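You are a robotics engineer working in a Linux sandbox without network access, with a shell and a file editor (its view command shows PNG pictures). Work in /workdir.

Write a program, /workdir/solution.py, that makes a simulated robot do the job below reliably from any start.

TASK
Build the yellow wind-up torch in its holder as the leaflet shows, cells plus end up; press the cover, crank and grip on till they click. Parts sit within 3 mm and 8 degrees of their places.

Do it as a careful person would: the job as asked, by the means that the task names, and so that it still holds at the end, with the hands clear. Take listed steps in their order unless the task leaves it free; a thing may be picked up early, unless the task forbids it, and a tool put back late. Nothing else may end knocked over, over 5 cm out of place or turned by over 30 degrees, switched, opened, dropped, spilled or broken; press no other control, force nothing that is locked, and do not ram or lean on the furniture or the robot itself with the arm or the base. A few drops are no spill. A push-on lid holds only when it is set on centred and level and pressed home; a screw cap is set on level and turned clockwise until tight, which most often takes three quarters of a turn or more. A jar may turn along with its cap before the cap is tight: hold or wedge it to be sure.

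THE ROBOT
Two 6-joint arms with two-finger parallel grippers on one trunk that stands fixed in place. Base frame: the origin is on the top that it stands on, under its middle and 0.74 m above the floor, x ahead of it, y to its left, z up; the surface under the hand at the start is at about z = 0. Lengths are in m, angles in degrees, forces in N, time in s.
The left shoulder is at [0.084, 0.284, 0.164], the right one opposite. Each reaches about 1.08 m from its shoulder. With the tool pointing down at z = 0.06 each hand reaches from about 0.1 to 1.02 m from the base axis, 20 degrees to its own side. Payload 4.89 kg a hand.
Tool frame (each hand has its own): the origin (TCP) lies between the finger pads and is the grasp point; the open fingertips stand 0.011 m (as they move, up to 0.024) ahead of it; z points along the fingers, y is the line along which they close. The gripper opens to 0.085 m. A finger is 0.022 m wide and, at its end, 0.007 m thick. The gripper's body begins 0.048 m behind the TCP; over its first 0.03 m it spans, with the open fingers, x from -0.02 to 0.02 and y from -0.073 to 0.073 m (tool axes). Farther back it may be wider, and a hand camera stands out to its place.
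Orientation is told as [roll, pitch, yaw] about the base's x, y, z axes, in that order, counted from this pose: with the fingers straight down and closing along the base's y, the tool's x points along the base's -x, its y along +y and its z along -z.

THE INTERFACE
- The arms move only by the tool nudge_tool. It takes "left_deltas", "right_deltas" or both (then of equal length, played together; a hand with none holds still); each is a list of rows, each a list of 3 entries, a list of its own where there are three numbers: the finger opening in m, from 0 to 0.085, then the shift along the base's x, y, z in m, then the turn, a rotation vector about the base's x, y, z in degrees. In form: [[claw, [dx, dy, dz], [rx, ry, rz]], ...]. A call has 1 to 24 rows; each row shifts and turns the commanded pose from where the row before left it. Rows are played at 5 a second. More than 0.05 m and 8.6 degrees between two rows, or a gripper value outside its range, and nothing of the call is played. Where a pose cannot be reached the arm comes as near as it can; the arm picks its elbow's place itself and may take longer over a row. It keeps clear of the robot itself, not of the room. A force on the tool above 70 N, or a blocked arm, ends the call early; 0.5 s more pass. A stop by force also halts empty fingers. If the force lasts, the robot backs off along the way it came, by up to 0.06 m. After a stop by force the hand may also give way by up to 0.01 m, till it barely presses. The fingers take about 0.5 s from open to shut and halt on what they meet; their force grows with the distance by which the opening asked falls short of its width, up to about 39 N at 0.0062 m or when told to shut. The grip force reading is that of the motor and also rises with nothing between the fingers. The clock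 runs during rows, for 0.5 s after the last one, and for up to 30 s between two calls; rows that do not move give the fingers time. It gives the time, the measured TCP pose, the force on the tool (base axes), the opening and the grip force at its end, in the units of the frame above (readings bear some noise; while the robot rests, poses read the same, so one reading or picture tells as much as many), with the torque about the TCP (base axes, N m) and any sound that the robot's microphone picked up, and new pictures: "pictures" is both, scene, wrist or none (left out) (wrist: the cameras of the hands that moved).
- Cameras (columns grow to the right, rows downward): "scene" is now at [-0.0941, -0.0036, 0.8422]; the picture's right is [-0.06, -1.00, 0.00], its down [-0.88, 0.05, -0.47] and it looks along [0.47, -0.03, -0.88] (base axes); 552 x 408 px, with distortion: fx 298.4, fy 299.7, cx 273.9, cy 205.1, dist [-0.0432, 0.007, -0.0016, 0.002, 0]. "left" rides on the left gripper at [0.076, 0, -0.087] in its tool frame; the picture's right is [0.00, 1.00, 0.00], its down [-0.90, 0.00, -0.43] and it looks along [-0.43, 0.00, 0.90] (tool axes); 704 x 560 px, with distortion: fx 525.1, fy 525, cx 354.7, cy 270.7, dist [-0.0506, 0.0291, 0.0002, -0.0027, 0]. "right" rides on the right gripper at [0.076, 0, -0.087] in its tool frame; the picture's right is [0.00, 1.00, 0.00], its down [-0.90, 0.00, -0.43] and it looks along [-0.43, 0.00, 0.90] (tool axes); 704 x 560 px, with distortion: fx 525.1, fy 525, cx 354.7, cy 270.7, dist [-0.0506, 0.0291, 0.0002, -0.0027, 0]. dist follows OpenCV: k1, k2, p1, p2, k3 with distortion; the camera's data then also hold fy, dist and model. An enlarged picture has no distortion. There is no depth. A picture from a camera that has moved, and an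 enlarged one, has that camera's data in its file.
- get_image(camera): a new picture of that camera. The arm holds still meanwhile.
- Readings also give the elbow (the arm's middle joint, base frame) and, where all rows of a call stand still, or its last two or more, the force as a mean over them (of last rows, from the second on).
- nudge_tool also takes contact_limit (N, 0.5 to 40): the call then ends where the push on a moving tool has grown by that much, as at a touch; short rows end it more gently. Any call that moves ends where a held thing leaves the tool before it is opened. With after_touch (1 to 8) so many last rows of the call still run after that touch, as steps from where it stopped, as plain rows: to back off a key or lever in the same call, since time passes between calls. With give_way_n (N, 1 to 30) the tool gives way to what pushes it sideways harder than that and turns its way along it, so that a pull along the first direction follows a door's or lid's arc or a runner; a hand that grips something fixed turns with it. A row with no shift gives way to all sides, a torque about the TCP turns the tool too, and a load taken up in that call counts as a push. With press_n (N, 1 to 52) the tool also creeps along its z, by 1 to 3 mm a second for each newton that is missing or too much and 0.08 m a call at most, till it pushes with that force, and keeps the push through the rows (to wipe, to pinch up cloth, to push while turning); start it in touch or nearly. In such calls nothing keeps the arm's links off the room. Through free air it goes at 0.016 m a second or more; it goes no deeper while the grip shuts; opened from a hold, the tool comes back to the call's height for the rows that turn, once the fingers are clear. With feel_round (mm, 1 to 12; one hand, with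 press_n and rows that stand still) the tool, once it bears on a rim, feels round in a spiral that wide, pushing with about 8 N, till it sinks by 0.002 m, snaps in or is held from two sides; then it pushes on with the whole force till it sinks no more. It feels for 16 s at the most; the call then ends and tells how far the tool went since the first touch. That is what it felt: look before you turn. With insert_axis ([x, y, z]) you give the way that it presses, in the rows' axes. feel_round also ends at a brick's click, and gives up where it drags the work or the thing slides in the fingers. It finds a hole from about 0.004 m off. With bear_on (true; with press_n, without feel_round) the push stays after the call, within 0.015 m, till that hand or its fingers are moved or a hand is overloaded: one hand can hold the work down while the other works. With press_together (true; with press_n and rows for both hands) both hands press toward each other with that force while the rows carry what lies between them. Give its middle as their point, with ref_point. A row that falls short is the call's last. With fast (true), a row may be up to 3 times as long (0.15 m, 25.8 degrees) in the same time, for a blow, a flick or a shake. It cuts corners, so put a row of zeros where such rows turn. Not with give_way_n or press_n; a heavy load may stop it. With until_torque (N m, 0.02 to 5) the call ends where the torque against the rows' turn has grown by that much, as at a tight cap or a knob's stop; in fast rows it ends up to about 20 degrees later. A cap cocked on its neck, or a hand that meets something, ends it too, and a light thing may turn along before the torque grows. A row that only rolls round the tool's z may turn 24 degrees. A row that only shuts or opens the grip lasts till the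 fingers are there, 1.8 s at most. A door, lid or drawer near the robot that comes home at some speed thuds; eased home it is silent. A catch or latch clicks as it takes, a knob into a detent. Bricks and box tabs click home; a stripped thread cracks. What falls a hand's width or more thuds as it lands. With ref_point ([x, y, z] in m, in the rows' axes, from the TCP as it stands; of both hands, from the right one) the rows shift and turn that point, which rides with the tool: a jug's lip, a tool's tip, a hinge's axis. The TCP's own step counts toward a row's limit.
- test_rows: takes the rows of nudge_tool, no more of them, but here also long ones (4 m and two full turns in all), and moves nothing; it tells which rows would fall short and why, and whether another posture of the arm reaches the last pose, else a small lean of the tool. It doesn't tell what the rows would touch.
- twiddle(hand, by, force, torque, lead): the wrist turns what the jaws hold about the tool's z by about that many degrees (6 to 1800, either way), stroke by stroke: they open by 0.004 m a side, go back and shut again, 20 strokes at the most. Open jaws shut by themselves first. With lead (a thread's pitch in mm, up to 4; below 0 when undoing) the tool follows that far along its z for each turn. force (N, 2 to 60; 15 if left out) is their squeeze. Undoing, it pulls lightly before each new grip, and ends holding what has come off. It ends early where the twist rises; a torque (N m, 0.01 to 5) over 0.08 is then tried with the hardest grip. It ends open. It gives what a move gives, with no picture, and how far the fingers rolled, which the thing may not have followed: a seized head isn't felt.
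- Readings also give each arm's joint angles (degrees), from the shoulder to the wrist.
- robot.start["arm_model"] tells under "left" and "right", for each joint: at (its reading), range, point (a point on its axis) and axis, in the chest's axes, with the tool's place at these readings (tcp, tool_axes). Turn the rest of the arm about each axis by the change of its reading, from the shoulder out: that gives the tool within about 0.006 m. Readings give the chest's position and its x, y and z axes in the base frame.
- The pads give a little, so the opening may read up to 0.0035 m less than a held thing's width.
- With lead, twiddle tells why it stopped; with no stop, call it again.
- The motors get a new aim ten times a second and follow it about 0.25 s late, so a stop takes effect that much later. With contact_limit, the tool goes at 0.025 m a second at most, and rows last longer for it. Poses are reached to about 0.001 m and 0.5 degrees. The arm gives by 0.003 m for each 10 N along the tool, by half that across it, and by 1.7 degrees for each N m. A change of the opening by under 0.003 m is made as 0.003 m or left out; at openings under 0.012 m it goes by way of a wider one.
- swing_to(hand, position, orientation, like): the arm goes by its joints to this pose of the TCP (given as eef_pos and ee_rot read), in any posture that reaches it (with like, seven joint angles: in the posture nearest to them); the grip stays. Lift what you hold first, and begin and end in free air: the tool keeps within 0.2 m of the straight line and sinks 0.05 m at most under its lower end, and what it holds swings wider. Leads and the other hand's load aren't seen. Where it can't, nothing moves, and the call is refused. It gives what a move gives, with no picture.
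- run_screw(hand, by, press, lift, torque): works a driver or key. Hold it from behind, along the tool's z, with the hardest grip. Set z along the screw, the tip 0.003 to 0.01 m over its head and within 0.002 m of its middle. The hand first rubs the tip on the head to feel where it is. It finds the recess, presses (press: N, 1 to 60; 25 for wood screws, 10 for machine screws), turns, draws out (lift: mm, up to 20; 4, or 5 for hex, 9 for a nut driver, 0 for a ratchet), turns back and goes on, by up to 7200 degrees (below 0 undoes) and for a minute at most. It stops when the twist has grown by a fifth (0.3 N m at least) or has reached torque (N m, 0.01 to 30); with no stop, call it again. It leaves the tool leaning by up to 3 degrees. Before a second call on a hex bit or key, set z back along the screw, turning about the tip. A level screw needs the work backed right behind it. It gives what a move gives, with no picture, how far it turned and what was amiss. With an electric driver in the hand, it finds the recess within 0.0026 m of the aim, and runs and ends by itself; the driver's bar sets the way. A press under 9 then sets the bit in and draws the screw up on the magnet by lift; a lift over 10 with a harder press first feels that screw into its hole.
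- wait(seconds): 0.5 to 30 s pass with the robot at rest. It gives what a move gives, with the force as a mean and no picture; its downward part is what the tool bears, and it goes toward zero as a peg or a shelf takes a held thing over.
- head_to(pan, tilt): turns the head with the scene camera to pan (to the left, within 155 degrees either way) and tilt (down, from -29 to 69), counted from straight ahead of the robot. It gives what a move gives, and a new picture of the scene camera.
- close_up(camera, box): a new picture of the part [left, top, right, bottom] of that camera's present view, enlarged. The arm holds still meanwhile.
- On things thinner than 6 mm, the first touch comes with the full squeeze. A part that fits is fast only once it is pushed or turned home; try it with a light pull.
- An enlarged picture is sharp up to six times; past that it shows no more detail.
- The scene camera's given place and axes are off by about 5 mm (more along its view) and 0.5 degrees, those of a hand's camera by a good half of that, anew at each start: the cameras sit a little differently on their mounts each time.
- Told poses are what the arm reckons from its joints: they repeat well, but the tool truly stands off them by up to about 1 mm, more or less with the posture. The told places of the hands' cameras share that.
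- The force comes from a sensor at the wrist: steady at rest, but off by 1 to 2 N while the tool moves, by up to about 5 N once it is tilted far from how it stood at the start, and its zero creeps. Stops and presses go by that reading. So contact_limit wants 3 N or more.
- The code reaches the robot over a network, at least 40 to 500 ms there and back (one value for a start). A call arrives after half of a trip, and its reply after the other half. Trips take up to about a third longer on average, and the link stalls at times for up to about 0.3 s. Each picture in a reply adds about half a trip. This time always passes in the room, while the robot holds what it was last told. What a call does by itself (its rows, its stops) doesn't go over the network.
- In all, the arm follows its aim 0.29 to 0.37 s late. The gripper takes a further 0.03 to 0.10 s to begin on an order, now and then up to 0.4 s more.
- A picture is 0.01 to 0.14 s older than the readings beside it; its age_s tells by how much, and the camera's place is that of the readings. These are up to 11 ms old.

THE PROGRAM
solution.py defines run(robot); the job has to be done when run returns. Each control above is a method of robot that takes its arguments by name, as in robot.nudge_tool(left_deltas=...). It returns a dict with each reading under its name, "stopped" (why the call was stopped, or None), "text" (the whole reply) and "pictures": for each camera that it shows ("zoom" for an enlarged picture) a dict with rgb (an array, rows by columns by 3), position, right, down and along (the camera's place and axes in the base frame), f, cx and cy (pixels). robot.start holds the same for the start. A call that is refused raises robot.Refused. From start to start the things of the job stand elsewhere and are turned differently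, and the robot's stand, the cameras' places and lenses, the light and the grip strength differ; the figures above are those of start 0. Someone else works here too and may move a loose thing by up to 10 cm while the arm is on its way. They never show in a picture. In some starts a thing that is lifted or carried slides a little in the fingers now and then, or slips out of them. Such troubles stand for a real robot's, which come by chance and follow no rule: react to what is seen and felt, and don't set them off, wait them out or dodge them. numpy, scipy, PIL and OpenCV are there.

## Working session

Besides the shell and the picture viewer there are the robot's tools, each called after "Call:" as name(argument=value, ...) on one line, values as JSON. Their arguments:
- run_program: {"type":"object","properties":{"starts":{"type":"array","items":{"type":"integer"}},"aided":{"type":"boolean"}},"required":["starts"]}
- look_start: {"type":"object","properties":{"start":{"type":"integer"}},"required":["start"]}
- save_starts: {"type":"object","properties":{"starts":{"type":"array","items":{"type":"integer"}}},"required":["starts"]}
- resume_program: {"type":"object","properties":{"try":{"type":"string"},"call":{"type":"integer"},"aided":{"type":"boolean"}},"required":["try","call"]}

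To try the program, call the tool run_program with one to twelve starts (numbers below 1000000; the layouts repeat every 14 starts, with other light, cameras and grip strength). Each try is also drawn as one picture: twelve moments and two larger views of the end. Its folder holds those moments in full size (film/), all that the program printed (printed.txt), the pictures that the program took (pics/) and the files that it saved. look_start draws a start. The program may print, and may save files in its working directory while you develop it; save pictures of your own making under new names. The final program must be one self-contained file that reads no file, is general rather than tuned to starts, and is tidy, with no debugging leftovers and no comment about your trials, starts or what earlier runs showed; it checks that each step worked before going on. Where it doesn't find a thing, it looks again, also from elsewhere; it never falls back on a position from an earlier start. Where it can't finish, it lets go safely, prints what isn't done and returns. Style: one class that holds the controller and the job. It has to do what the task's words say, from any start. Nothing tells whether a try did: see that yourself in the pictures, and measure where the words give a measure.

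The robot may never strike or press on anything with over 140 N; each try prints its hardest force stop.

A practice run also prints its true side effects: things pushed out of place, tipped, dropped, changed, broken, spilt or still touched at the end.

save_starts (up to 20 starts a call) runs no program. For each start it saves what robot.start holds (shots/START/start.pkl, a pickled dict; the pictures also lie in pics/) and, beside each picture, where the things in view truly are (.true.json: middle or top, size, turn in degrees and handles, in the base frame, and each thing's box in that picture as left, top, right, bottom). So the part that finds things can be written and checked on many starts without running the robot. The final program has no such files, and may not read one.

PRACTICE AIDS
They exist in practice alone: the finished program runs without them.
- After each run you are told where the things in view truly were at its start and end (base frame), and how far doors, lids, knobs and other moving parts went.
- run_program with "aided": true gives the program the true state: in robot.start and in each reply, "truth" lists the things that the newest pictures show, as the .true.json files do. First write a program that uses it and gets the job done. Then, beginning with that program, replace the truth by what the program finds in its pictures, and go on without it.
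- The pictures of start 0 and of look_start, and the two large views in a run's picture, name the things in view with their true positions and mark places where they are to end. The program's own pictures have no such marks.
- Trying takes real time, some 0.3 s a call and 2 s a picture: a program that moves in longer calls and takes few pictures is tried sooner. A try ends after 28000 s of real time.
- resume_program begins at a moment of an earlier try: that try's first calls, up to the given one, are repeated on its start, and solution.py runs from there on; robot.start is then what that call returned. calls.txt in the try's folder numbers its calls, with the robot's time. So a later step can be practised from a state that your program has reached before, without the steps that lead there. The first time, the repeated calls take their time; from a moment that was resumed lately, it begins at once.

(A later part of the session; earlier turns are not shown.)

```bash
cd /workdir && cat src/47_hunt.py src/50_grasps.py src/70_seeing.py
```

```text
# Finding a part in any attitude, from several views by a hand's camera.

def middle_of(entry):
    return (entry.low + entry.high) / 2


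def size_of(entry):
    return np.linalg.norm(entry.high - entry.low)


def lattice(*axes):
    return np.stack(np.meshgrid(*axes, indexing="ij"), axis=-1)


def mark_table(view):
    """Gives a view its tints, beside those of the table that shows between the known things."""
    view.free = ~silhouette(view, np.concatenate(view.hidden))
    view.free |= view.free.mean() < 0.02
    view.tints = tints_of(view)


def strange_edges(view, known):
    """The edge maps without the edges of some known things."""
    explained = np.zeros_like(edge_maps(view))
    for name, pose in known.items():
        marks = edge_marks(view, KINDS[name].rough, pose, 4000)
        explained[map_cells(project(view, apply(pose, marks.points)), marks.normals)] = 1
    return edge_maps(view) * (1 - ndimage.maximum_filter(explained, (3, 5, 5), mode="wrap"))


def likely_places(views, entry, spot, known, loose):
    """The places round a spot at which all views show a part's colours along edges that nothing known explains."""
    steps, size = np.arange(-0.12, 0.121, 0.003), size_of(entry)
    places = lattice(spot[0] + steps, spot[1] + steps, np.arange(0.004, 0.056, 0.003))
    total = weight = 0
    for view in views:
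        view = coarsened(view, frame(spot), 0.55)
        mark_table(view)
        clear = ~silhouette(view, view.hidden[0], 0.006) & (view.rgb.max(axis=2) > 0)
        cue = cv2.dilate(strange_edges(view, known).max(axis=0), np.ones((3, 3))) ** 3 * likeness(view.tints, entry) * clear
        for name in loose:
            cue *= ~silhouette(view, apply(known[name], KINDS[name].rough.triangles), 3 * MM)
        pixels = project(view, places).reshape(-1, places.shape[2], 2)
        cue, clear = (sample(cv2.GaussianBlur(np.float32(image), (0, 0), size / 5 / pixel_size(view, spot)), pixels)
                      for image in (cue, clear))
        total, weight = total + clear * np.log(cue / (clear + 0.01) + 0.004), weight + clear
    cues = np.exp((total - 3) / (weight + 0.6)).reshape(places.shape[:3])
    peaks = [tuple(peak) for peak in summits(cues, int(size / 0.003) | 1)]
    if DEBUG: DEBUG.append([(places[peak], cues[peak]) for peak in peaks[:6]])
    return [places[peak] for peak in peaks[:4] if cues[peak] > 0.02]


def attitudes(entry, step=15):
    for tilt in range(0, 181, step):
        for yaw in np.linspace(0, 360, max(1, round(360 / step * np.sin(np.radians(tilt)))), endpoint=False):
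            yield from turned(frame(yaw=yaw, pitch=tilt), range(0, entry.period or 1, step))


def rough_fits(views, entry, place, span=14):
    """Every attitude of a part, shifted from a place to where it best suits all views; (pose, score), the best first."""
    grain, shape = size_of(entry) / 30, entry.rough
    poses = [frame(place) @ attitude @ frame(-middle_of(entry)) for attitude in attitudes(entry, 15 if entry.period else 10)]
    shifts = lattice(*[grain * np.arange(-10, 11)] * 3).reshape(-1, 3)
    shifts = shifts[np.linalg.norm(shifts, axis=1) < 10.5 * grain]
    totals = np.zeros((len(poses), len(shifts)), np.float32)
    for view in views:
        view = coarsened(view, frame(place), grain / MM)
        view.hidden, outlooks = [], {}
        maps = np.pad(ndimage.gaussian_filter(edge_maps(view), 0.7, mode="wrap"), ((0, 0), (span, span), (span, span)))
        windows = np.lib.stride_tricks.sliding_window_view(maps, (2 * span + 1,) * 2, axis=(1, 2))
        columns, rows = np.rint(project(view, place + shifts) - project(view, place)).astype(int).clip(-span, span).T + span
        for total, pose in zip(totals, poses):
            side = tuple(np.rint(4 * unit(view.camera[:3, 3] - place) @ pose[:3, :3]))
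            if side not in outlooks:
                outlooks[side] = edge_marks(view, shape, pose, 200)
            marks = outlooks[side]
            pixels = project(view, apply(pose, marks.points)).clip(0, np.array(view.rgb.shape[1::-1]) - 1)
            normals = np.diff(project(view, apply(pose, shape.edges[marks.index, :2])), axis=1)[:, 0, ::-1] * (1, -1)
            scores = np.tensordot(marks.weights, windows[map_cells(pixels, normals)], 1)
            total += scores[rows, columns] / (marks.weights.sum() + 10)
    return sorted(((moved(pose, shifts[total.argmax()]), total.max()) for pose, total in zip(poses, totals)),
                  key=lambda fit: -fit[1])


def can_lie(entry, pose, others):
    """Tells whether a part would rest on something there, without being sunk into the table or into other things."""
    points = apply(pose, entry.cloud)
    gaps, lowest = others.query(points, distance_upper_bound=0.01)[0], points[:, 2].min()
    return lowest > -3 * MM and min(lowest, gaps.min()) < 4 * MM and (gaps < 1.2 * MM).mean() < 0.5


def make_out(views, entry, place, others):
    """The pose of a part that lies in any attitude near a place, and how well it fits."""
    size, fits = size_of(entry), rough_fits(views, entry, place)
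    for count, grain in ((60, size / 50), (16, min(size / 90, MM)), (5, 0.22 * MM)):
        level = [coarsened(view, frame(place), max(grain / MM, 0.22)) for view in views]
        shape = entry.shape if count == 5 else entry.rough
        poses, fits = distinct(entry, fits, count, 4 * grain), []
        for pose in poses:
            if count == 5 and entry.teeth:
                pose = max(turned(pose, np.arange(6) * 60 / entry.teeth), key=lambda phase: support(level, shape, phase))
            pose = refine(level, shape, pose, np.repeat([5 * grain / MM, 8], 3), (4, 3, 2))
            fits.append((pose, support(level, shape, pose) * (1 if can_lie(entry, pose, others) else 0.5)))
        fits.sort(key=lambda fit: -fit[1])
        if DEBUG: DEBUG.append(fits[:5])
    return fits[0]


def tidied(entry, pose):
    """A part that is as good as upright is taken to be so, and a round one to have its y level."""
    if tilt_of(pose) < 2.5:
        return frame(pose[:3, 3], yaw_of(pose) * bool(entry.period))
    return pose if entry.period else frame(pose[:3, 3], np.degrees(np.arctan2(pose[1, 2], pose[0, 2])), tilt_of(pose))




# Taking hold of a part however it lies, and setting it down nearer to upright.

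PITCHES = (-42, -28, -14, 0, 14, 28, 42, 53, 64)
UPS = circle(1, 360)[:, ::-1] * (-1, 1)


def outline_points(points):
    """The corners of the outline of some points as seen along y."""
    return points[cv2.convexHull(np.float32(points[:, ::2]), returnPoints=False).ravel()]


def resting_pitches(outline):
    """For each whole degree of pitch about y, the pitch to which a body with an outline about its centre rolls."""
    heights = -(outline[:, ::2] @ UPS.T).min(axis=0)
    following = (np.arange(360) + np.argmin([np.roll(heights, 1), heights - 1e-9, np.roll(heights, -1)], axis=0) - 1) % 360
    for _ in range(8):
        following = following[following]
    return following


def settings(entry, in_hand, width):
    """Pitches of the hand at which a held part can be let go on the table: how far from upright it will
    then lie, how risky that is, and the pitch; the best first."""
    points = apply(in_hand, entry.cloud)
    outline, centre = outline_points(points), points.mean(axis=0)
    pitches, rests = np.arange(PITCHES[0], PITCHES[-1] + 1), resting_pitches(outline - centre)
    lowest, tips = [(corners[:, ::2] @ UPS[pitches].T).min(axis=0) for corners in (outline, fingertips(width, width))]
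    tilts = np.degrees(np.arccos(np.clip(UPS[rests[pitches]] @ in_hand[::2, 2], -1, 1)))
    sure = np.abs(wrapped(rests[pitches - 7] - rests[pitches + 7])) < 8
    falls = np.abs(wrapped(rests[pitches] - pitches))
    risks = falls / 8 + np.abs(pitches - 8) / 30 + 4 * np.exp((lowest - tips) / MM)
    usable = np.flatnonzero((sure | (abs(in_hand[1, 2]) > 0.9)) & (tips > lowest + 0.3 * MM))
    return sorted(((tilts[k] * (tilts[k] > UPRIGHT), risks[k], pitches[k]) for k in usable), key=lambda row: row[0] / 8 + row[1])


def pinch_at(points):
    """For a part's points in the frame of a hand, the middle and the width of what the pads would close on and
    how far inside their rims they would touch it; None unless that is a pair of faces opposite each other."""
    inside = np.min([0.011 - np.abs(points[:, 0]), points[:, 2], 0.033 - points[:, 2]], axis=0)
    under, near = inside > 0, points[inside > -2 * MM, 1]
    if not under.any():
        return None
    ends = points[under, 1].min(), points[under, 1].max()
    faces = [under & (np.abs(points[:, 1] - end) < 0.4 * MM) for end in ends]
    patch = (np.minimum(*(points[face, ::2].max(axis=0) for face in faces))
             - np.maximum(*(points[face, ::2].min(axis=0) for face in faces)))
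    depth = min(inside[face].mean() for face in faces)
    if np.ptp(near) > np.ptp(ends) + 0.6 * MM or patch.min() < 0 or patch.max() < 2.4 * MM or depth < 1.4 * MM:
        return None
    return np.mean(ends), np.ptp(ends), min(depth, patch.max() / 2)


def pinches(entry, pose):
    """Poses of the hand that pinch a part in any attitude, each with the width held and how firmly."""
    points = apply(pose, cloud_of(entry.rough, MM * (1 + entry.large)))
    count = 4 if entry.period else 24
    axes = np.vstack([np.column_stack([circle(1, count), np.zeros(count)]), UP, -UP]) @ pose[:3, :3].T
    slopes = np.abs(axes[:, 2])
    for axis, pitch in itertools.product(axes[slopes < max(0.25, slopes.min() + 0.1)], PITCHES):
        hand = np.eye(4)
        hand[:3, :2] = np.column_stack([unit(np.cross(axis, UP)), axis])
        hand[:3, 2] = np.cross(hand[:3, 0], axis)
        hand = hand @ frame(pitch=pitch)
        local = apply(inverse(hand), points)
        middle, breadth = (local[:, 1].min() + local[:, 1].max()) / 2, np.ptp(local[:, 1])
        if breadth > FULL_OPENING - TAKING_PLAY:
            continue
        tips = fingertips(breadth, breadth + TAKING_PLAY) * (1, 1, 0)
        for x in np.linspace(local[:, 0].min() - 0.006, local[:, 0].max() + 0.006, 9):
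            deepest = (points[:, 2].min() + 1.3 * MM - apply(hand, tips + (x, middle, 0))[:, 2].min()) / hand[2, 2]
            deepest = max(deepest, local[:, 2].max() - 0.03)
            for z in deepest + MM * np.array([0, 2.5, 5.5, 9, 14, 20]):
                found = pinch_at(local - (x, 0, z))
                if found and found[1] > 4 * MM:
                    yield hand @ frame((x, found[0], z + tip_depth(found[1]))), found[1], found[2]


def extent(entry, pose):
    points = apply(pose, entry.cloud)
    return points.min(axis=0), points.max(axis=0)


def grounded(entry, attitude):
    """The pose in which a part with an attitude touches the table, with its middle over the origin."""
    low, high = extent(entry, attitude)
    return moved(attitude, -np.append((low + high)[:2] / 2, low[2]))



    # Seeing with the scene camera

    def scene_views(self):
        """The whole scene, and a sharp view straight down on the table, with the arms out of the way."""
        self.park()
        self.reading = self.robot.head_to(pan=0, tilt=69)
        lens = self.reading["pictures"]["scene"]
        camera = self.scene_error @ camera_of(lens)
        xs, ys = np.linspace(*TABLE_AREA, 4).T
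        tiles = [list(itertools.product(xs[i:i + 2], ys[j:j + 2], [0])) for i in range(3) for j in range(3)]
        wide = enlarge(self.robot, "scene", lens, camera, [(-0.1, -2, 0), (1, 2, 0)])
        return wide, overhead([enlarge(self.robot, "scene", lens, camera, tile) for tile in tiles], *TABLE_AREA)

    def get_bearings(self):
        """Finds the holder and the leaflet, lines the cameras up on the holder, and finds the parts."""
        for _ in range(3):
            wide, view = self.scene_views()
            seen = find_holder(view)
            if seen is not None:
                wide.camera = moved(wide.camera, -seen[2, 3] * UP)
                self.poses["holder"] = moved(seen, -seen[2, 3] * UP)
                self.leaflet = find_leaflet(wide, self.poses["holder"])
            if self.leaflet is not None:
                break
        else:
            raise RuntimeError("the holder or the leaflet is not in sight")
        self.say("holder", seen, "leaflet", self.leaflet)
        self.leaflet = inverse(self.poses["holder"]) @ self.leaflet
        self.use_arm("right", False)
        self.calibrate()
        self.scene_error = self.poses["holder"] @ inverse(seen)
        view.camera = self.scene_error @ view.camera
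        self.take_stock(view)

    def take_stock(self, view):
        """Finds the loose things in an overhead view, first where they were seen before."""
        holder = self.poses["holder"]
        hide(view, ROBOT_SHAPE.triangles, 4 * MM)
        hide(view, apply(holder @ self.leaflet, LEAFLET.triangles), 8 * MM)
        hide(view, apply(holder, OFF_THE_TABLE.triangles), 0)
        for name in ["holder", *self.built]:
            hide(view, apply(self.poses[name], KINDS[name].rough.triangles), 2 * MM)
        loose = [name for name in LOOKING_ORDER if name not in self.built]
        earlier = {name: self.poses.pop(name) for name in loose if name in self.poses}
        self.poses.update(find_loose(view, loose, earlier))
        self.stock(view, loose)

    # Seeing with the hands' cameras

    def look(self, points, ignore=()):
        """A close-up of some points by the working hand's camera; other known things may hide parts of it."""
        camera = self.pose() @ self.mounts[self.hand]
        view = enlarge(self.robot, self.hand, self.lenses[self.hand], camera, points)
        view.hidden = [apply(self.pose(), finger_triangles(self.width()))]
        for name in self.poses:
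            pose = self.pose_of(name)
            if name not in ignore and np.linalg.norm(pose[:2, 3] - np.mean(points, axis=0)[:2]) < 0.16:
                view.hidden.append(apply(pose, KINDS[name].rough.triangles))
        return view

    def look_at(self, name, margin):
        return self.look(apply(self.pose_of(name), corners_of(KINDS[name], margin + 2 * MM)), [name])

    def pose_of(self, name):
        return self.pose() @ self.in_hand if name == self.held else self.poses[name]

    def calibrate(self):
        """Finds how the working hand's camera sits on its mount, from views of its fingers and of the holder."""
        hand, entry = self.hand, KINDS["holder"]
        self.opening[hand] = VIEWING_OPENING
        views = []
        for yaw, height in ((0, 0.12), (120, 0.07), (180, 0.13), (-120, 0.08), (-60, 0.13), (60, 0.1), (150, 0.1), (-150, 0.1)):
            above = frame(self.poses["holder"][:3, 3] + (0, 0, height + 0.02 * bool(self.built)), yaw)
            if len(views) < 5 and self.travel(above @ frame((-0.025, 0, 0))):
                self.rest()
                views.append((self.pose(), self.look_at("holder", 0.02)))
        tool, pads = self.pose(), pads_shape(self.width())
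        view = self.look(apply(tool, pads.triangles.reshape(-1, 3)))
        view.hidden = []
        found = search(coarsened(view, tool, 0.2), pads, [tool @ frame((0, 0, z * MM)) for z in range(-7, 8)], 7 * MM)[0]
        found = refine([view], pads, found, (2, 2, 2, 0.5, 0.5, 0.5), (6, 4, 3, 2))
        self.say("pads", support([view], pads, found), inverse(tool) @ found)
        found = inverse(view.camera) @ found
        mount, holder = moved(self.mounts[hand], -(self.mounts[hand] @ found)[:3, 3]), self.poses["holder"]
        for reach, turn in ((0.025, 2), (2 * MM, 0)):
            sightings = []
            for tool, view in views:
                view.camera = tool @ mount
                pose, score = match(view, entry, holder, reach, turn, (3, 3, 2, 0.7, 0.7, 2))
                self.note(view, "holder", pose, score) if not turn else 0
                if score > 0.35:
                    sightings.append((tool, inverse(view.camera) @ pose))
            if len(sightings) < 3:
                raise RuntimeError(f"the {hand} hand's camera does not see the holder")
            mount, holder = fit_mount(self.mounts[hand], found, sightings)
        self.say("mount", inverse(self.mounts[hand]) @ mount, "holder", holder)
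        self.mounts[hand] = mount
        self.calibrated.add(hand)
        self.shift_assembly(holder @ inverse(self.poses["holder"]))

    def shift_assembly(self, change):
        for member in ["holder", *self.built]:
            self.poses[member] = change @ self.poses[member]

    def sight_host(self, name):
        """Measures the place of what a part goes onto, by way of all that bears it."""
        host = KINDS[name].host
        shell = "cover" if "cover" in self.built else "case"
        members = list(dict.fromkeys(member for member in ("holder", shell, host) if member in ["holder", *self.built]))
        before, ring = self.poses[host], circle(max(0.05, KINDS[name].high[0] + 0.03), 8)
        view = self.look(apply(before @ KINDS[name].seat, np.column_stack([ring, np.zeros(8)])), members)
        whole = joined(*(placed(KINDS[member].rough, inverse(before) @ self.poses[member]) for member in members))
        medium = coarsened(view, before, 0.22)
        pose = search(coarsened(view, before, 0.3), whole, turned(before, (0, -0.7, 0.7)), 4 * MM)[0]
        pose = refine([medium], whole, pose, LEVEL, (4, 3, 2))
        self.note(view, host, pose, support([medium], whole, pose), whole)
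        if support([medium], whole, pose) < 0.35:
            return
        self.shift_assembly(pose @ inverse(before))
        view.hidden += [apply(self.poses[member], KINDS[member].rough.triangles) for member in members if member != host]
        medium.hidden, entry = view.hidden, KINDS[host]
        if host not in ("holder", "case"):
            pose = search(medium, entry.rough, turned(pose, turns_of(entry, 3, MM)), 2.5 * MM)[0]
        pose = refine([view], entry.rough, pose, (1, 1, 0.05, 0.02, 0.02, bool(entry.period)), (4, 3, 2))
        self.say("  host alone", inverse(self.poses[host]) @ pose, support([medium], entry.rough, pose))
        self.note(view, host, pose, support([medium], entry.rough, pose), entry.rough) if host not in ("holder", "case") else 0
        if support([medium], entry.rough, pose) > 0.4:
            self.poses[host] = pose

    def views_of(self, points, name):
        """Views of some points, where a part may lie, by a hand's camera from three places well apart."""
        leans = np.array([(-12, 0), (0, 0), (25, 0), (45, 0), (0, 20), (0, -20)])
        poses = [frame(np.mean(points, axis=0), yaw) @ frame((0, 0, 0), 0, *lean) @ frame((0.03, 0, 0.11))
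                 for yaw in range(0, 360, 20) for lean in leans]
        costs = {arm: self.arm_costs(name, *arm, [[pose] for pose in poses], 0.05) + np.tile((0, 0, 2, 3, 2, 2), 18) for arm in ARMS}
        arm = min(ARMS, key=lambda arm: np.sort(costs[arm].clip(0, 20))[:24].mean() + 2 * self.change_cost(*arm))
        costs, views = costs[arm], []
        if np.isinf(costs.min()):
            return views
        self.take_up(*arm)
        self.opening[self.hand] = VIEWING_OPENING
        eyes = np.array([(pose @ self.mounts[self.hand])[:3, 3] for pose in poses])
        for _ in range(8):
            apart = np.min([np.linalg.norm(eyes - view.camera[:3, 3], axis=1) for view in views] + [np.full(len(eyes), 0.16)], axis=0)
            turns = np.abs([self.state_at(pose)[5] - self.state()[5] for pose in poses])
            choice = np.argmin(costs - 60 * apart + turns / 150)
            if len(views) == 3 or np.isinf(costs[choice]):
                break
            costs[choice] = np.inf
            if self.travel(poses[choice]):
                self.rest()
                views.append(self.look(points, [name]))
                views[-1].hidden[0] = apply(self.pose(), GRIPPER_SHAPE.triangles)
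        return views

    def hunt(self, name, spot):
        """Looks for a part round a spot with a hand's camera; tells whether it was found."""
        entry, others = KINDS[name], cKDTree(self.clouds_beside(name))
        views = self.views_of(spot + lattice((-0.2, 0.2), (-0.2, 0.2), (0,)).reshape(-1, 3), name)
        loose = [other for other in self.poses if other not in ["holder", *self.built]]
        self.keep_views("wide", name, views, spot)
        for place in likely_places(views, entry, spot, self.poses, loose) if len(views) > 1 else ():
            views = self.views_of(place + 0.7 * size_of(entry) * np.vstack([np.eye(3), -np.eye(3)]), name)
            self.keep_views("close", name, views, place)
            if len(views) > 1:
                pose, score = make_out(views, entry, place, others)
                self.note(views[0], name, pose, score)
                if score > 0.42:
                    self.poses[name] = tidied(entry, pose)
                    return True
        return False

    def sight_hold(self, name):
        """Measures how a part that still stands on the table lies in the shut fingers; tells whether it does."""
        view = self.look_at(name, 7 * MM)
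        pose, score = match(view, KINDS[name], self.poses[name], 5 * MM, 4)
        self.note(view, name, pose, score)
        if score > 0.35:
            self.held, self.held_width, self.in_hand = name, self.width(), inverse(self.pose()) @ pose
            self.sight_bias = inverse(pose) @ settle(view, KINDS[name], pose, FREE)[0]
            self.say("  in hand", self.in_hand, "bias", self.sight_bias)
        return score > 0.35

    def check_hold(self):
        """Looks at the part in the hand and follows it if it has slid; tells whether it was made out."""
        entry, expected = KINDS[self.held], self.pose_of(self.held) @ self.sight_bias
        view = self.look_at(self.held, 6 * MM)
        pose, score = settle(view, entry, expected, FREE)
        points = corners_of(entry) * (1 if entry.period else UP)
        slide = np.abs(project(view, apply(pose, points)) - project(view, apply(expected, points))).mean(axis=0).max()
        slide *= pixel_size(view, pose[:3, 3])
        self.note(view, self.held, pose, score)
        self.say("  slide", float(slide * 1000), difference(expected, pose)[0] * 1000, difference(expected, pose)[1])
        if slide > 0.3 * MM and score > 0.35:
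            self.in_hand = inverse(self.pose()) @ pose @ inverse(self.sight_bias)
        return score > 0.35

    def inspect(self, name):
        """Looks whether a part lies where it was put."""
        self.rest()
        view = self.look_at(name, 6 * MM)
        pose, score = match(view, KINDS[name], self.poses[name], 3 * MM, 3)
        offset = inverse(self.poses[name]) @ pose
        self.note(view, name, pose, score)
        self.say("  inspect", offset)
        return score > 0.38 and np.linalg.norm(offset[:2, 3]) < 2.2 * MM and (not KINDS[name].period or abs(yaw_of(offset)) < 4)
```

```bash
cd /workdir && cat src/60_motion.py
```

```text
class TorchBuilder:
    """Finds the parts, plans the arms' motions and carries out the leaflet's steps."""

    def __init__(self, robot):
        self.robot = robot
        self.reading = robot.start
        self.opening = {hand: FULL_OPENING for hand in HANDS}
        self.hand = None
        self.leaflet = None
        self.scene_error = np.eye(4)
        self.random = np.random.default_rng(0)
        self.lenses = robot.start["pictures"]
        self.mounts = {hand: inverse(self.pose(hand)) @ camera_of(self.lenses[hand]) for hand in HANDS}
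        self.calibrated = set()
        self.poses, self.last_seen = {}, {}
        self.built = []
        self.held = self.held_width = self.in_hand = self.sight_bias = None
        self.snaps = 0
        self.shunned = []

    # Readings

    def pose(self, hand=None):
        hand = hand or self.hand
        roll, pitch, yaw = self.reading[hand + "_ee_rot"]
        return frame(self.reading[hand + "_eef_pos"], yaw, pitch, roll)

    def joints(self, hand):
        return np.delete(self.reading[hand + "_joint angles"], 2)

    def state(self):
        return state_from_joints(self.hand, self.joints(self.hand))

    def flipped(self):
        return self.joints(self.hand)[4] < 0

    def force(self):
        return np.array(self.reading[self.hand + "_contact_force"])

    def width(self):
        return self.reading[self.hand + "_gripper_width"]

    # Planning

    def leaflet_slab(self):
        sheet = self.poses["holder"] @ self.leaflet @ LEAFLET_LEAN
        return slab(sheet @ frame((0.1, 0, 0.152)), (0.2, 0.43, 0.304), 0, 0.008)

    def obstacles(self, hand, other_joints=PARKED):
        other = HANDS[hand == "left"]
        foot = ARM_BASE * MIRROR[other]
        result = [*MAST, *bay_round(self.poses["holder"]), self.leaflet_slab(),
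                  rod(foot * (1, 1, 0), foot * (1, 1, 1.45), 0.062, 0.006)]
        for start, end, radius in arm_links(other, other_joints)[0]:
            extra = 0.7 * radius * unit(end[0] - start[0])
            result.append(rod(start[0] - extra, end[0] + extra, radius, 0.008))
        tool = arm_links(other, other_joints)[1][0]
        result.append(slab(tool @ frame((-0.035, 0, 0.06)), (0.16, 0.15, 0.17), 0.03, 0.01))
        return result

    def clearance(self, hand, states, obstacles, low, spheres, reaching=False):
        """For each state the least gap between arm and obstacles. The low ones count for wrist and hand only,
        and not for fingers that are reaching in between them."""
        joints = joints_from_states(hand, states)
        gaps = np.full(len(joints), -1.0)
        valid = ~np.isnan(joints[:, 0])
        if valid.any():
            capsules, poses = arm_links(hand, joints[valid])
            arm, arm_radii = capsule_spheres(capsules)
            tool = np.einsum("nij,mj->nmi", poses[:, :3, :3], spheres[:, :3]) + poses[:, None, :3, 3]
            centres, radii = np.hstack([arm, tool]), np.hstack([arm_radii, spheres[:, 3]])
            foot = ARM_BASE * MIRROR[hand]
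            pedestals = [rod(foot * (1, 1, 0), foot * (1, 1, 1.45), 0.062, 0.006), *FEET]
            counted = np.hstack([np.arange(len(arm_radii)) >= 28, (spheres[:, 2] > 0.05) | (not reaching)])
            outer = (slab_distances(obstacles, centres).min(axis=2) - radii).min(axis=1)
            near = (slab_distances(pedestals, centres[:, 35:]).min(axis=2) - radii[35:]).min(axis=1)
            lower = (slab_distances(low, centres[:, counted]).min(axis=2) - radii[counted]).min(axis=1)
            own = np.linalg.norm(centres[:, 35:, None] - arm[:, None, :14], axis=3)
            own = (own - radii[35:, None] - arm_radii[:14]).min(axis=(1, 2)) - 0.008
            slack = np.hstack([np.repeat([0, 0.002, 0.007], [28, 14, 7]), spheres[:, 4]]) + 0.004
            gaps[valid] = np.min([outer, near, lower, own, zone_gaps(hand, centres, radii - slack)], axis=0)
        return gaps

    @staticmethod
    def steps_between(start, end):
        change = np.abs(end - start)
        count = max(np.linalg.norm(change[:3]) / 0.012, change[3:5].max() / 2.5, change[5] / 7, 1)
        return np.linspace(start, end, int(np.ceil(count)) + 1)[1:]

    def route(self, goal, is_free, samples):
        """Corner states of a free path from the present state, found by two trees growing together."""
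        start = self.state()

        def reach(source, target):
            steps = self.steps_between(source, target)
            done = 0
            for first in range(0, len(steps), 12):
                free = is_free(steps[first:first + 12])
                done += int(np.argmin(np.append(free, False)))
                if not free.all():
                    break
            return done == len(steps), steps[done - 1] if done else None

        if reach(start, goal)[0]:
            return [goal]
        trees = [[[start]], [[goal]]]
        for turn, target in enumerate(samples):
            joined = []
            for tree in trees[::1 if turn % 2 else -1]:
                branch = min(tree, key=lambda path: np.linalg.norm((path[-1] - target) * STATE_WEIGHTS))
                arrived, last = reach(branch[-1], target)
                if last is None:
                    break
                tree.append(branch + [last])
                target = last
                joined.append(arrived)
            if len(joined) == 2 and joined[1]:
                path = trees[0][-1] + trees[1][-1][-2::-1]
                corners, index = [], 0
                while index < len(path) - 1:
                    index = next(k for k in range(len(path) - 1, index, -1)
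                                 if k == index + 1 or reach(path[index], path[k])[0])
                    corners.append(path[index])
                return corners
        return []

    def path_to(self, goal, opening, onward=()):
        """The hand's poses along a free path to a state, such that the arm can also go on to some further
        poses; None if there is none."""
        hand, ends = self.hand, np.array([self.state(), goal])
        obstacles, low = self.obstacles(hand), self.low_obstacles()
        spheres = np.vstack([hand_spheres(opening), self.load_spheres()])
        gaps = self.clearance(hand, ends, obstacles, low, spheres)
        if gaps[1] < -0.004:
            return None
        level = (180, -90) if self.flipped() else (0, 90)
        for margin, widening in ((0.002, 0.15), (0.008, 0.15), (0.014, 0.1), (0, 0)):
            def is_free(states):
                away = np.linalg.norm((states[:, None] - ends) * STATE_WEIGHTS, axis=2)
                least = np.minimum((gaps - 0.002 + widening * away).min(axis=1), margin)
                return self.clearance(hand, states, obstacles, low, spheres) >= least

            samples = self.random.uniform([-0.04, -0.34, 0.085, 0, 0, -170], [0.34, 0.34, 0.14, 0, 0, 170], (250, 6))
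            samples[:, 3:5] = np.array([level, level, *ends[:, 3:5]])[self.random.integers(4, size=len(samples))]
            states = [ends[0]]
            for corner in self.route(goal, is_free, samples):
                steps = self.steps_between(states[-1], corner)
                stride = 1 if abs(corner[5] - states[-1][5]) > 4 * len(steps) else 2
                states += [*steps[::-stride][::-1], corner]
            if len(states) > 1:
                path = arm_links(hand, joints_from_states(hand, states[1:]))[1]
                if self.playable([*path[::-(len(path) // 20 + 1)][::-1], *onward], opening):
                    return path
        return None

    def playable(self, poses, opening):
        """Asks the robot whether the working arm can follow some poses."""
        rows = [[float(opening), *(part.tolist() for part in difference(*pair))]
                for pair in zip([self.pose(), *poses], poses)]
        try:
            text = self.robot.test_rows(**{self.hand + "_deltas": rows})["text"]
        except self.robot.Refused:
            return False
        self.say("  test_rows", len(rows), text[:150]) if "fall short" in text else 0
        return "fall short" not in text

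    # Moving

    def nudge(self, rows, **options):
        """Plays rows of (shift, turn) with the present opening; ends at the first stop."""
        rows = [[float(self.opening[self.hand]), [float(v) for v in shift], [float(v) for v in turn]]
                for shift, turn in rows]
        for first in range(0, len(rows), 24):
            self.reading = self.robot.nudge_tool(**{self.hand + "_deltas": rows[first:first + 24]}, **options)
            self.snaps += "snap" in str(self.reading.get("heard"))
            self.say("heard", self.reading.get("heard"), "stopped", self.reading["stopped"]) if self.reading.get("heard") or self.reading["stopped"] else 0
            if self.reading["stopped"]:
                break
        return self.reading["stopped"]

    @staticmethod
    def rows_along(poses, step=0.04):
        rows = []
        for pose, following in zip(poses, poses[1:]):
            shift, turn = difference(pose, following)
            count = int(np.ceil(max(np.linalg.norm(shift) / step, np.linalg.norm(turn) / 8, 1e-6)))
            rows += [(shift / count, turn / count)] * count
        return rows

    def move(self, goal, step=0.04, **options):
        return self.nudge(self.rows_along([self.pose(), goal], step), **options)

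    def rest(self, seconds=0.5):
        self.reading = self.robot.wait(seconds=seconds)

    def swing(self, hand, joints):
        pose = arm_links(hand, joints)[1][0]
        self.reading = self.robot.swing_to(
            hand=hand, position=pose[:3, 3].tolist(), like=np.insert(joints, 2, 0).tolist(),
            orientation=Rotation.from_matrix(pose[:3, :3]).as_euler("xyz", degrees=True).tolist())
        if self.reading["stopped"]:
            raise RuntimeError(f"the {hand} arm was stopped: {self.reading['stopped']}")

    def swing_through(self, hand, waypoints):
        for joints in waypoints:
            start = self.joints(hand)
            change = np.abs(joints - start)
            count = int(np.ceil(max(change[4] / 61, change[:4].max() / 75, 1e-6)))
            for step in np.linspace(start, joints, count + 1)[1:]:
                self.swing(hand, step)

    def park_both(self):
        for hand in HANDS:
            self.swing_through(hand, [np.array([20, 0, 40, 40, 90, 0.0]), PARKED])

    def park(self):
        if self.hand:
            self.leave_table()
            self.swing_through(self.hand, [PARKED])
            self.hand = None

    def leave_table(self):
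        way = WAY_OUT[self.flipped()]
        if not self.travel_to_state(state_from_joints(self.hand, way[-1])):
            raise RuntimeError(f"the {self.hand} arm found no way back from the table")
        self.swing_through(self.hand, way[-2::-1])

    def use_arm(self, hand, flipped):
        """Brings an arm over the table in the given posture, after parking the other one."""
        if hand == self.hand and flipped == self.flipped():
            return
        if hand == self.hand:
            self.leave_table()
        else:
            self.park()
            self.hand = hand
            self.swing_through(hand, WAY_OUT[flipped][:1])
        self.swing_through(hand, WAY_OUT[flipped][1:])

    def state_at(self, pose):
        return state_from_pose(self.hand, pose, self.flipped())

    def travel(self, goal, onward=()):
        return self.travel_to_state(self.state_at(goal), onward)

    def travel_to_state(self, goal, onward=()):
        """Takes the working hand to a state along a free path; tells whether it got there."""
        path = self.path_to(goal, self.opening[self.hand], onward)
        if path is None or self.nudge(self.rows_along([self.pose(), *path], 0.02 if self.held else 0.04)):
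            self.say("travel failed", "no path" if path is None else "stopped", goal * 1000)
            return False
        shift, turn = difference(self.pose(), path[-1])
        self.say("travel fell short", shift * 1000, turn) if np.linalg.norm(shift) >= 0.004 or np.linalg.norm(turn) >= 2 else 0
        return np.linalg.norm(shift) < 0.004 and np.linalg.norm(turn) < 2

    def glide(self, goal, step=0.04, via=(), **options):
        """Moves straight to a pose and trims what is left over; tells whether it got there."""
        if self.nudge(self.rows_along([self.pose(), *via, goal], step) + [STILL], **options):
            return False
        for _ in range(2):
            shift, turn = difference(self.pose(), goal)
            if np.linalg.norm(shift) > 4 * MM or np.linalg.norm(turn) > 3:
                return False
            shift, turn = on_grid(shift, SHIFT_GRID), on_grid(turn, TURN_GRID)
            if not shift.any() and not turn.any():
                break
            if self.nudge([(shift, turn), STILL], **options):
                return False
        return True

    def aim(self, goal, point):
        """Leans the hand by a hair, so that a point of it comes to lie plumb with where a pose would have it."""
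        (x, y, _), lever = apply(goal, point) - apply(self.pose(), point), -(self.pose()[:3, :3] @ point)[2]
        turn = np.clip(on_grid(np.degrees([y / lever, -x / lever, 0]), TURN_GRID), -1, 1)
        if turn.any():
            self.nudge([(np.zeros(3), turn), STILL])

    def lower(self, depth, limit, step=MM):
        """Goes straight down by up to depth, till the push has grown by limit; tells whether it met something."""
        return bool(self.nudge([(-step * UP, np.zeros(3))] * max(1, round(depth / step)) + [STILL], contact_limit=limit))

    def rise(self, height, step=0.02):
        return self.move(moved(self.pose(), height * UP), step)

    def set_fingers(self, opening):
        self.opening[self.hand] = min(opening, FULL_OPENING)
        self.nudge([STILL] * 3)
```

```bash
cd /workdir && cat src/80_job.py
```

```text
    # Choosing how to hold a part

    def boxes_beside(self, name):
        return [slab(pose @ frame((KINDS[other].low + KINDS[other].high) / 2), KINDS[other].high - KINDS[other].low, 0, 4 * MM)
                for other, pose in self.poses.items() if other != name]

    def low_obstacles(self):
        """The boxes round the things on the table, and a layer over it that holds those not yet seen."""
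        return [slab(frame((0.15, 0, -0.017)), (2, 2, 0.1)), *self.boxes_beside(self.held)]

    def load_spheres(self):
        if not self.held:
            return np.zeros((0, 5))
        low, high = KINDS[self.held].low, KINDS[self.held].high
        axes = [np.linspace(a + 0.003, b - 0.003, int((b - a) / 0.025) + 2) for a, b in zip(low, high)]
        points = apply(self.in_hand, list(itertools.product(*axes)))
        return np.hstack([points, np.tile((0.004, 0.05), (len(points), 1))])

    def clouds_beside(self, name):
        return np.vstack([apply(pose, KINDS[other].cloud) for other, pose in self.poses.items() if other != name])

    def finger_gaps(self, name, hands, narrowest, widest):
        """For poses of the hand, the least gap of the fingers from the table and the things beside the named one."""
        tips, points = np.array([apply(hand, fingertips(narrowest, widest)) for hand in hands]), self.clouds_beside(name)
        low, high = tips.min(axis=(0, 1)) - (0.06, 0.06, 0.01), tips.max(axis=(0, 1)) + 0.07
        points = points[((points > low) & (points < high)).all(axis=1)]
        return np.array([finger_distances(apply(inverse(hand), points[points[:, 2] > floor - 0.01]), narrowest, widest)
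                         .min(initial=floor + MM) for hand, floor in zip(hands, tips[..., 2].min(axis=1))])

    def arm_gaps(self, name, hand, states, opening):
        return self.clearance(hand, states, self.obstacles(hand), [TABLE, *self.boxes_beside(name)],
                              hand_spheres(opening), reaching=True)

    def arm_costs(self, name, hand, flipped, ways, opening):
        """For some ways of the hand to a part, how awkward they are for an arm in a posture."""
        states = np.array([[state_from_pose(hand, pose, flipped) for pose in way] for way in ways])
        gaps = self.arm_gaps(name, hand, states.reshape(-1, 6), opening).reshape(len(ways), -1).min(axis=1)
        costs = 4 * np.exp(-np.abs(gaps) / 0.008) + (states[:, 0, 5] / 150) ** 4
        for state in (state for other, state in self.shunned if other == hand):
            costs += 8 * np.exp(-np.linalg.norm((states[:, 0] - state) * STATE_WEIGHTS, axis=1) / 0.04)
        return np.where(gaps > 0, costs, np.inf)

    def shun(self, pose):
        """Makes plans avoid a pose of the working hand that did not work out."""
        self.shunned.append((self.hand, self.state_at(pose)))

    def costs(self, name, ways, narrowest, widest):
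        """The same for each arm and posture, with the risk of touching other things added."""
        gaps = np.min([self.finger_gaps(name, [way[k] for way in ways], narrowest, widest) for k in (0, 2)], axis=0)
        risks = np.where(gaps > 0.3 * MM, 12 * np.exp(-np.abs(gaps) / (1.2 * MM)), np.inf)
        return {arm: risks + self.arm_costs(name, *arm, ways, widest) if gaps.max() > 0 else risks for arm in ARMS}

    def change_cost(self, hand, flipped):
        return 1.5 * flipped + 2 * (hand != self.hand or flipped != self.flipped())

    def headroom(self, name, goal):
        """How far above a pose a part is carried, so as to clear all that is built."""
        top = max(extent(KINDS[other], self.poses[other])[1][2] for other in ["holder", *self.built])
        return max(top + 0.012, 0.042) - extent(KINDS[name], goal)[0][2]

    def way_down(self, name, goal, grasps):
        """For some grasps, the poses of the hand from a part's goal up to the height at which it is carried."""
        rises = np.linspace(0, self.headroom(name, goal), 3)
        return [[moved(goal @ grasp, rise * UP) for rise in rises] for grasp in grasps]

    @staticmethod
    def grasp_pose(hold, yaw, tilt):
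        """The hand's pose in a part's frame; a leaning hand holds it near the pads' lower corner."""
        corner = 0.007 * np.clip(tilt / 20, -1, 1)
        rise = (0.011 - abs(corner)) * abs(np.sin(np.radians(tilt)))
        return frame((hold.x, 0, hold.height + rise), yaw, tilt) @ frame((-corner, 0, tip_depth(hold.width)))

    def plans(self, name, start, goals, tilts, seating=True):
        """Ways to take a part at a pose and to set it at one of some goals, the best first."""
        entry, result = KINDS[name], []
        for hold, tilt in itertools.product(entry.holds, tilts):
            yaws = range(0, 360, 10) if hold.yaw is None else (hold.yaw, hold.yaw + 180)
            grasps = [self.grasp_pose(hold, yaw, tilt) for yaw in yaws]
            taking = self.costs(name, [way_up(start @ grasp) for grasp in grasps], hold.width, hold.width + TAKING_PLAY)
            if all(np.isinf(costs).all() for costs in taking.values()):
                continue
            for number, goal in enumerate(goals):
                leaving = self.costs(name, self.way_down(name, goal, grasps), hold.width, hold.width + LEAVING_PLAY)
                for arm, i in itertools.product(taking, range(len(grasps))):
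                    j = i if entry.period else leaving[arm].argmin()
                    cost = taking[arm][i] + leaving[arm][j] + self.change_cost(*arm) + abs(tilt) / 10 + hold.cost
                    if np.isfinite(cost):
                        result.append(SimpleNamespace(
                            cost=cost, arm=arm, width=hold.width, start=start, grasp=grasps[i], flat=False,
                            goal=goal, release=goal @ grasps[j], number=number, seating=seating))
        return sorted(result, key=lambda plan: plan.cost)

    def seats(self, name):
        entry = KINDS[name]
        return turned(self.poses[entry.host] @ entry.seat, (0, 180) if entry.period == 180 else (0,))

    def free_spots(self, name, attitude, step):
        """Poses on the table, turned in steps from an attitude, at which a part would have room; the best first."""
        entry, others, spots = KINDS[name], cKDTree(self.clouds_beside(name)[:, :2]), []
        fixed = [*MAST, *FEET, self.leaflet_slab(), slab(self.poses["holder"] @ frame((0, -0.42, 0)), (2, 0.4, 1)),
                 *bay_round(self.poses["holder"])]
        places = np.array(list(itertools.product(np.arange(0.13, 0.33, 0.02), np.arange(-0.28, 0.281, 0.02), [0])))
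        for yaw in range(0, 360, step):
            pose = grounded(entry, frame(yaw=yaw) @ attitude)
            points = apply(pose, entry.cloud[::len(entry.cloud) // 150 + 1]) + places[:, None]
            rooms = np.minimum(others.query(points[..., :2], distance_upper_bound=0.05)[0],
                               slab_distances(fixed, points).min(axis=2)).min(axis=1)
            spots += [(np.hypot(place[0] - 0.26, place[1]) / 8 - min(room, 0.04), moved(pose, place))
                      for place, room in zip(places, rooms) if room > 0.014]
        return [spot for _, spot in sorted(spots, key=lambda pair: pair[0])]

    def upright_plans(self, name):
        """Ways to take a standing part straight to its seat or, where that is awkward, first to a handier spot."""
        start, seats = self.poses[name], self.seats(name)
        options = self.plans(name, start, seats, (0,))
        if options and options[0].cost < 13:
            return options
        spots = self.free_spots(name, np.eye(4), 90 if KINDS[name].period else 360)[:8]
        onward = [(plan.cost, spot) for spot in spots for plan in self.plans(name, spot, seats, (0,))[:1]]
        onward = sorted(onward, key=lambda pair: pair[0])[:4]
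        for tilts in ((0,), *TILTS):
            options += self.plans(name, start, seats, [tilt for tilt in tilts if tilt])
            for plan in self.plans(name, start, [spot for _, spot in onward], tilts, seating=False):
                plan.cost += onward[plan.number][0] + 1
                options.append(plan)
            if any(plan.cost < 13 for plan in options):
                break
        return options

    def rescue_plans(self, name):
        """Ways to pinch a part however it lies, so as to put it down in the open and nearer to upright."""
        entry, start, options, result = KINDS[name], self.poses[name], [], []
        points = apply(start, entry.cloud)
        crowded = cKDTree(self.clouds_beside(name)).query(points)[0].min() < 0.015
        for hand, width, depth in pinches(entry, start):
            for tilt, risk, _ in settings(entry, inverse(hand) @ start, width)[:1]:
                lever = abs(apply(inverse(hand), points.mean(axis=0))[0]) / 0.01
                options.append((16 + tilt / (9 if crowded else 3) + risk + lever + 8 * MM / depth + tilt_of(hand) / 20, hand, width))
        for cost, hand, width in sorted(options, key=lambda option: option[0]):
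            if any(plan.cost < cost for plan in result):
                break
            for flat in (False, True)[:1 + (tilt_of(hand) > 35)]:
                way, opening = way_up(hand, flat), width + TAKING_PLAY
                if min(finger_distances(apply(inverse(pose), points), opening, opening).min() for pose in way) > 2.5 * MM:
                    result += [SimpleNamespace(cost=cost + extra + flat + self.change_cost(*arm), arm=arm, width=width, flat=flat,
                                               start=start, grasp=inverse(start) @ hand, goal=None, seating=False)
                               for arm, (extra,) in self.costs(name, [way], width, opening).items() if np.isfinite(extra)]
        return result

    def choose(self, name):
        options = self.upright_plans(name) if tilt_of(self.poses[name]) < UPRIGHT else []
        if not any(plan.cost < 18 for plan in options):
            options += self.rescue_plans(name)
        if not options:
            raise RuntimeError(f"no arm can get at the {name}")
        return min(options, key=lambda plan: plan.cost)

    # Handling a part

    def prepare(self, name, plan):
        """Makes sure that the hand can get to where it is to let go, and measures the seat while nothing hides it."""
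        if plan.goal is None:
            return True
        above = moved(plan.release, self.headroom(name, plan.goal) * UP)
        self.opening[self.hand] = plan.width + LEAVING_PLAY
        if not self.travel(above, [plan.release]):
            self.shun(plan.release)
            return False
        if plan.seating:
            self.rest()
            self.sight_host(name)
        return True

    def take(self, name, plan):
        """Grasps a part and lifts it; tells whether it is in the hand. A part that is gone is forgotten."""
        entry, opening = KINDS[name], plan.width + TAKING_PLAY
        self.opening[self.hand] = opening
        grasp, low, out, high = way_up(plan.start @ plan.grasp, plan.flat)
        if not self.travel(high, [out, low, grasp]):
            self.shun(grasp)
            return False
        self.rest()
        view = self.look_at(name, 0.012)
        pose, score = match_either_way(view, entry, plan.start, 0.01, 6)
        self.note(view, name, pose, score)
        if score < 0.42:
            self.shun(grasp)
            self.forget(name)
            return False
        self.poses[name] = pose if entry.period else pose @ frame(yaw=-yaw_of(inverse(plan.start) @ pose))
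        grasp, low, out, high = way_up(self.poses[name] @ plan.grasp, plan.flat)
        if np.linalg.norm(difference(self.pose(), high)[1]) > 20:
            return False
        if not self.travel(high, [out, low, grasp]):
            self.shun(grasp)
            return False
        if self.glide(low, 0.005, [out], contact_limit=6) and self.glide(grasp, 0.004, contact_limit=6):
            self.set_fingers(0)
            self.say("width", self.width() * 1000, self.force())
            if abs(self.width() - plan.width + MM) < 3 * MM and self.sight_hold(name):
                self.nudge(self.rows_along([self.pose(), low], 0.004) + self.rows_along([low, out, high], 0.012))
                if self.holding():
                    return True
            self.set_fingers(opening)
        self.say("take failed", inverse(grasp) @ self.pose(), self.force())
        back = [pose for pose in (low, out, high) if difference(self.pose(), pose)[0] @ (high - grasp)[:3, 3] > 0]
        self.nudge(self.rows_along([self.pose(), *back], 0.01))
        self.shun(grasp)
        self.forget(name)
        return False

    def forget(self, name):
        if name in self.poses:
            self.last_seen[name] = self.pose_of(name)
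            del self.poses[name]

    def holding(self):
        """Tells whether a part is still between the fingers; one that has slipped out is forgotten."""
        if self.held and self.width() < self.held_width - 2.5 * MM:
            self.say("LOST", self.held, self.width() * 1000, self.pose_of(self.held))
            self.forget(self.held)
            self.held = None
        return bool(self.held)

    def place(self, name, plan):
        """Sets the held part at the plan's goal and lets go, but only once it is in its guides; gives how far
        above the goal it then was, or None if it did not get there."""
        entry, height = KINDS[name], self.headroom(name, plan.goal)
        guide = entry.entry * plan.seating
        if not self.travel(moved(plan.release, height * UP), [plan.release]):
            return None
        for offset in (0, 0, MM, -MM) if plan.seating else (0,):
            self.rest()
            if not (self.holding() and self.check_hold()):
                return None
            goal = self.seats(name)[plan.number] if plan.seating else plan.goal
            aimed = moved(goal, offset * unit(self.pose()[:3, 0] * (1, 1, 0)))
            if not entry.period:
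                aimed = aimed @ frame(yaw=yaw_of(inverse(goal) @ self.pose_of(name)))
            hand = aimed @ inverse(self.in_hand)
            above, near = moved(hand, height * UP), moved(hand, (guide + 3 * MM) * UP)
            if not self.has_room(name, hand, above):
                return None
            if self.glide(above) and self.glide(near, 0.005, contact_limit=6):
                if not entry.large:
                    self.aim(near, self.in_hand[:3, 3])
                self.say("  near", (inverse(goal) @ self.pose_of(name)))
                self.lower(guide + (3 if name == "button" else 5) * MM, 5)
                self.say("  low", (inverse(goal) @ self.pose_of(name)), self.force())
                self.ease()
                if self.holding() and self.check_hold():
                    x, y, gap = self.pose_of(name)[:3, 3] - aimed[:3, 3]
                    self.say("  offset", inverse(goal) @ self.pose_of(name), self.force())
                    if gap < max(2 * MM, guide - 3 * MM) and np.hypot(x, y) < 2 * MM:
                        self.let_go(plan, goal)
                        return gap
            self.rise(above[2, 3] - self.pose()[2, 3], 0.01)
        return None

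    def has_room(self, name, hand, above):
        """Tells whether the hand, with the part as it now lies in it, fits at a pose and above it."""
        opening = self.held_width + LEAVING_PLAY
        gaps = self.arm_gaps(name, self.hand, [self.state_at(hand), self.state_at(above)], opening)
        self.say("  room", gaps * 1000, self.finger_gaps(name, [hand], self.held_width, opening) * 1000)
        return gaps.min() > -0.006 and self.finger_gaps(name, [hand], self.held_width, opening)[0] > -MM

    def ease(self):
        """Takes back a push on what is under the hand, so that it does not sink when it lets go."""
        if self.force()[2] > 3:
            self.nudge([(round(self.force()[2] / STIFFNESS / MM - 0.3) * MM * UP, np.zeros(3)), STILL])

    def let_go(self, plan, goal):
        name, self.held = self.held, None
        self.poses[name] = goal
        self.set_fingers(plan.width + LEAVING_PLAY)
        low, high = extent(KINDS[name], goal)
        self.rise(max(self.headroom(name, goal), high[2] - low[2] + 0.012), 0.01)

    def put_down(self):
        """Sets the held part on the table as near to upright as may be, where there is room for it and the hand."""
        name, width, grasp = self.held, self.held_width + MM, inverse(self.in_hand)
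        best = {round(row[0] / 30): row for row in settings(KINDS[name], self.in_hand, width)[::-1]}
        goals, costs = [], []
        for tilt, risk, pitch in best.values():
            attitude = frame(pitch=pitch) @ self.in_hand
            spots = self.free_spots(name, attitude if tilt_of(attitude) > 3 else frame(yaw=yaw_of(attitude)), 30)[:400]
            goals += spots
            costs += [tilt / 3 + risk + rank / 120 for rank in range(len(spots))]
        ways = [self.way_down(name, goal, [grasp])[0] for goal in goals]
        for _ in range(5 * bool(goals)):
            totals = costs + self.arm_costs(name, self.hand, self.flipped(), ways, width + LEAVING_PLAY)
            plan = SimpleNamespace(width=width, goal=goals[totals.argmin()], release=ways[totals.argmin()][0], seating=False)
            self.say("put down", name, plan.goal, plan.release, totals.min())
            if self.place(name, plan) is not None or not self.holding():
                break
            self.shun(plan.release)
        if self.held:
            self.lower(extent(KINDS[name], self.pose_of(name))[0][2] + 0.01, 5, 0.003)
            self.ease()
            self.let_go(SimpleNamespace(width=width), self.pose_of(name))
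        if name in self.poses and tilt_of(self.poses[name]) > 0.01:
            self.forget(name)

    def press(self, name):
        """Pushes a part home with the shut fingertips; tells whether it clicked or came down to its seat."""
        entry, snaps = KINDS[name], self.snaps
        spot = apply(self.poses[name], entry.press) + tip_depth(0) * UP
        ways = [[frame(spot + rise * UP, yaw) for rise in (0, 0.012, 0.03)] for yaw in range(0, 360, 15)]
        for _ in range(5):
            cost, arm, number = min((cost + 3 * self.change_cost(*arm), arm, number)
                                    for arm, costs in self.costs(name, ways, 0, 0).items()
                                    for number, cost in enumerate(costs))
            if np.isinf(cost):
                return False
            self.take_up(*arm)
            home, near, high = ways[number]
            self.opening[self.hand] = 0
            if self.travel(high, [home]) and self.glide(near, 0.005, contact_limit=6):
                break
            self.shun(home)
        else:
            return False
        self.lower(0.014, 6)
        for _ in range(16):
            gap, force = self.pose()[2, 3] - home[2, 3], self.force()[2]
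            self.say("  press", gap * 1000, self.force(), self.snaps)
            done = self.snaps > snaps if entry.clicks else gap < 0.7 * MM
            if done or force > 56 or gap < -2.5 * MM - force * 0.05 * MM:
                break
            self.nudge([(on_grid(self.force() * (1, 1, 0) / STIFFNESS / 2, SHIFT_GRID) - 2 * MM * UP, np.zeros(3))])
        self.rise(0.03 + force / STIFFNESS, 0.01)
        self.set_fingers(0.04)
        return done or (force > 56 and gap < 0.7 * MM)

    def take_up(self, hand, flipped):
        self.use_arm(hand, flipped)
        if hand not in self.calibrated:
            self.calibrate()

    # The job

    def find(self, name):
        """Looks for a part where it was last seen, then from above, then by hand all over the table."""
        if name in self.last_seen and self.hunt(name, apply(self.last_seen[name], middle_of(KINDS[name])) * (1, 1, 0)):
            return
        view = self.scene_views()[1]
        self.take_stock(view)
        spots = [pose[:3, 3] for pose in guesses(view, KINDS[name], 2)] if name not in self.poses else [self.poses.pop(name)[:3, 3]]
        spots += sorted(lattice((0.04, 0.19, 0.34), np.linspace(-0.36, 0.36, 6), (0,)).reshape(-1, 3), key=np.linalg.norm)
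        if not any(self.hunt(name, spot) for spot in spots):
            raise RuntimeError(f"the {name} is nowhere to be seen")

    def guided(self, name):
        """The seat in whose guides a part stands, if any, and how far above that seat it is."""
        entry = KINDS[name]
        for seat in self.seats(name):
            offset = inverse(seat) @ self.poses[name]
            if (np.linalg.norm(offset[:2, 3]) < 2 * MM and tilt_of(offset) < 6 and offset[2, 3] < entry.entry + 2 * MM
                    and (abs(yaw_of(offset)) < 5 or not entry.period)):
                return seat, offset[2, 3]
        return None, None

    def secure(self, name, gap, snaps):
        """Presses a part that is in its guides if it is not yet home; tells whether it then sits right."""
        entry = KINDS[name]
        self.built.append(name)
        home = self.snaps > snaps if entry.clicks else gap < MM
        home = home or entry.press is None or self.press(name)
        self.say("home", home)
        if home and (entry.clicks and self.snaps > snaps or self.inspect(name)):
            return True
        self.say("NOT SECURE", name)
        self.built.remove(name)
        self.forget(name)
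        return False

    def fit(self, name):
        """Carries out one step of the leaflet."""
        self.shunned, snaps, pressed = [], self.snaps, False
        for _ in range(16):
            if name not in self.poses:
                self.find(name)
                seat, gap = self.guided(name)
                self.say("found", name, self.poses[name], "guided", gap)
                if seat is not None and gap < MM and (self.snaps > snaps or not KINDS[name].clicks):
                    self.built.append(name)
                    return
                if seat is not None and not pressed:
                    self.poses[name], pressed = seat, True
                    if self.secure(name, gap, snaps):
                        return
                    continue
            plan = self.choose(name)
            self.say("==", name, plan.arm, "cost", float(plan.cost), "seating", plan.seating, plan.grasp, plan.goal)
            self.take_up(*plan.arm)
            if not (self.prepare(name, plan) and self.take(name, plan)):
                continue
            gap, pressed = None if plan.goal is None else self.place(name, plan), False
            if gap is None and self.holding():
                if plan.goal is not None:
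                    self.shun(plan.release)
                self.put_down()
            elif gap is not None and plan.seating and self.secure(name, gap, snaps):
                return
        raise RuntimeError(f"the {name} could not be fitted")

    def build(self):
        self.park_both()
        self.get_bearings()
        for name in STEPS:
            self.keep(name)
            self.fit(name)

    def withdraw(self):
        """Sets down what is still held and takes the hands away."""
        if self.hand and self.holding():
            self.put_down()
        self.park()

    def run(self):
        for stage in (self.build, self.withdraw):
            try:
                stage()
            except (RuntimeError, self.robot.Refused) as trouble:
                self.keep("fail")
                print(f"Stopped: {trouble}.")
        missing = [name for name in STEPS if name not in self.built]
        print(f"Not fitted: {', '.join(missing)}." if missing else "The torch is built.")


def run(robot):
    TorchBuilder(robot).run()
```

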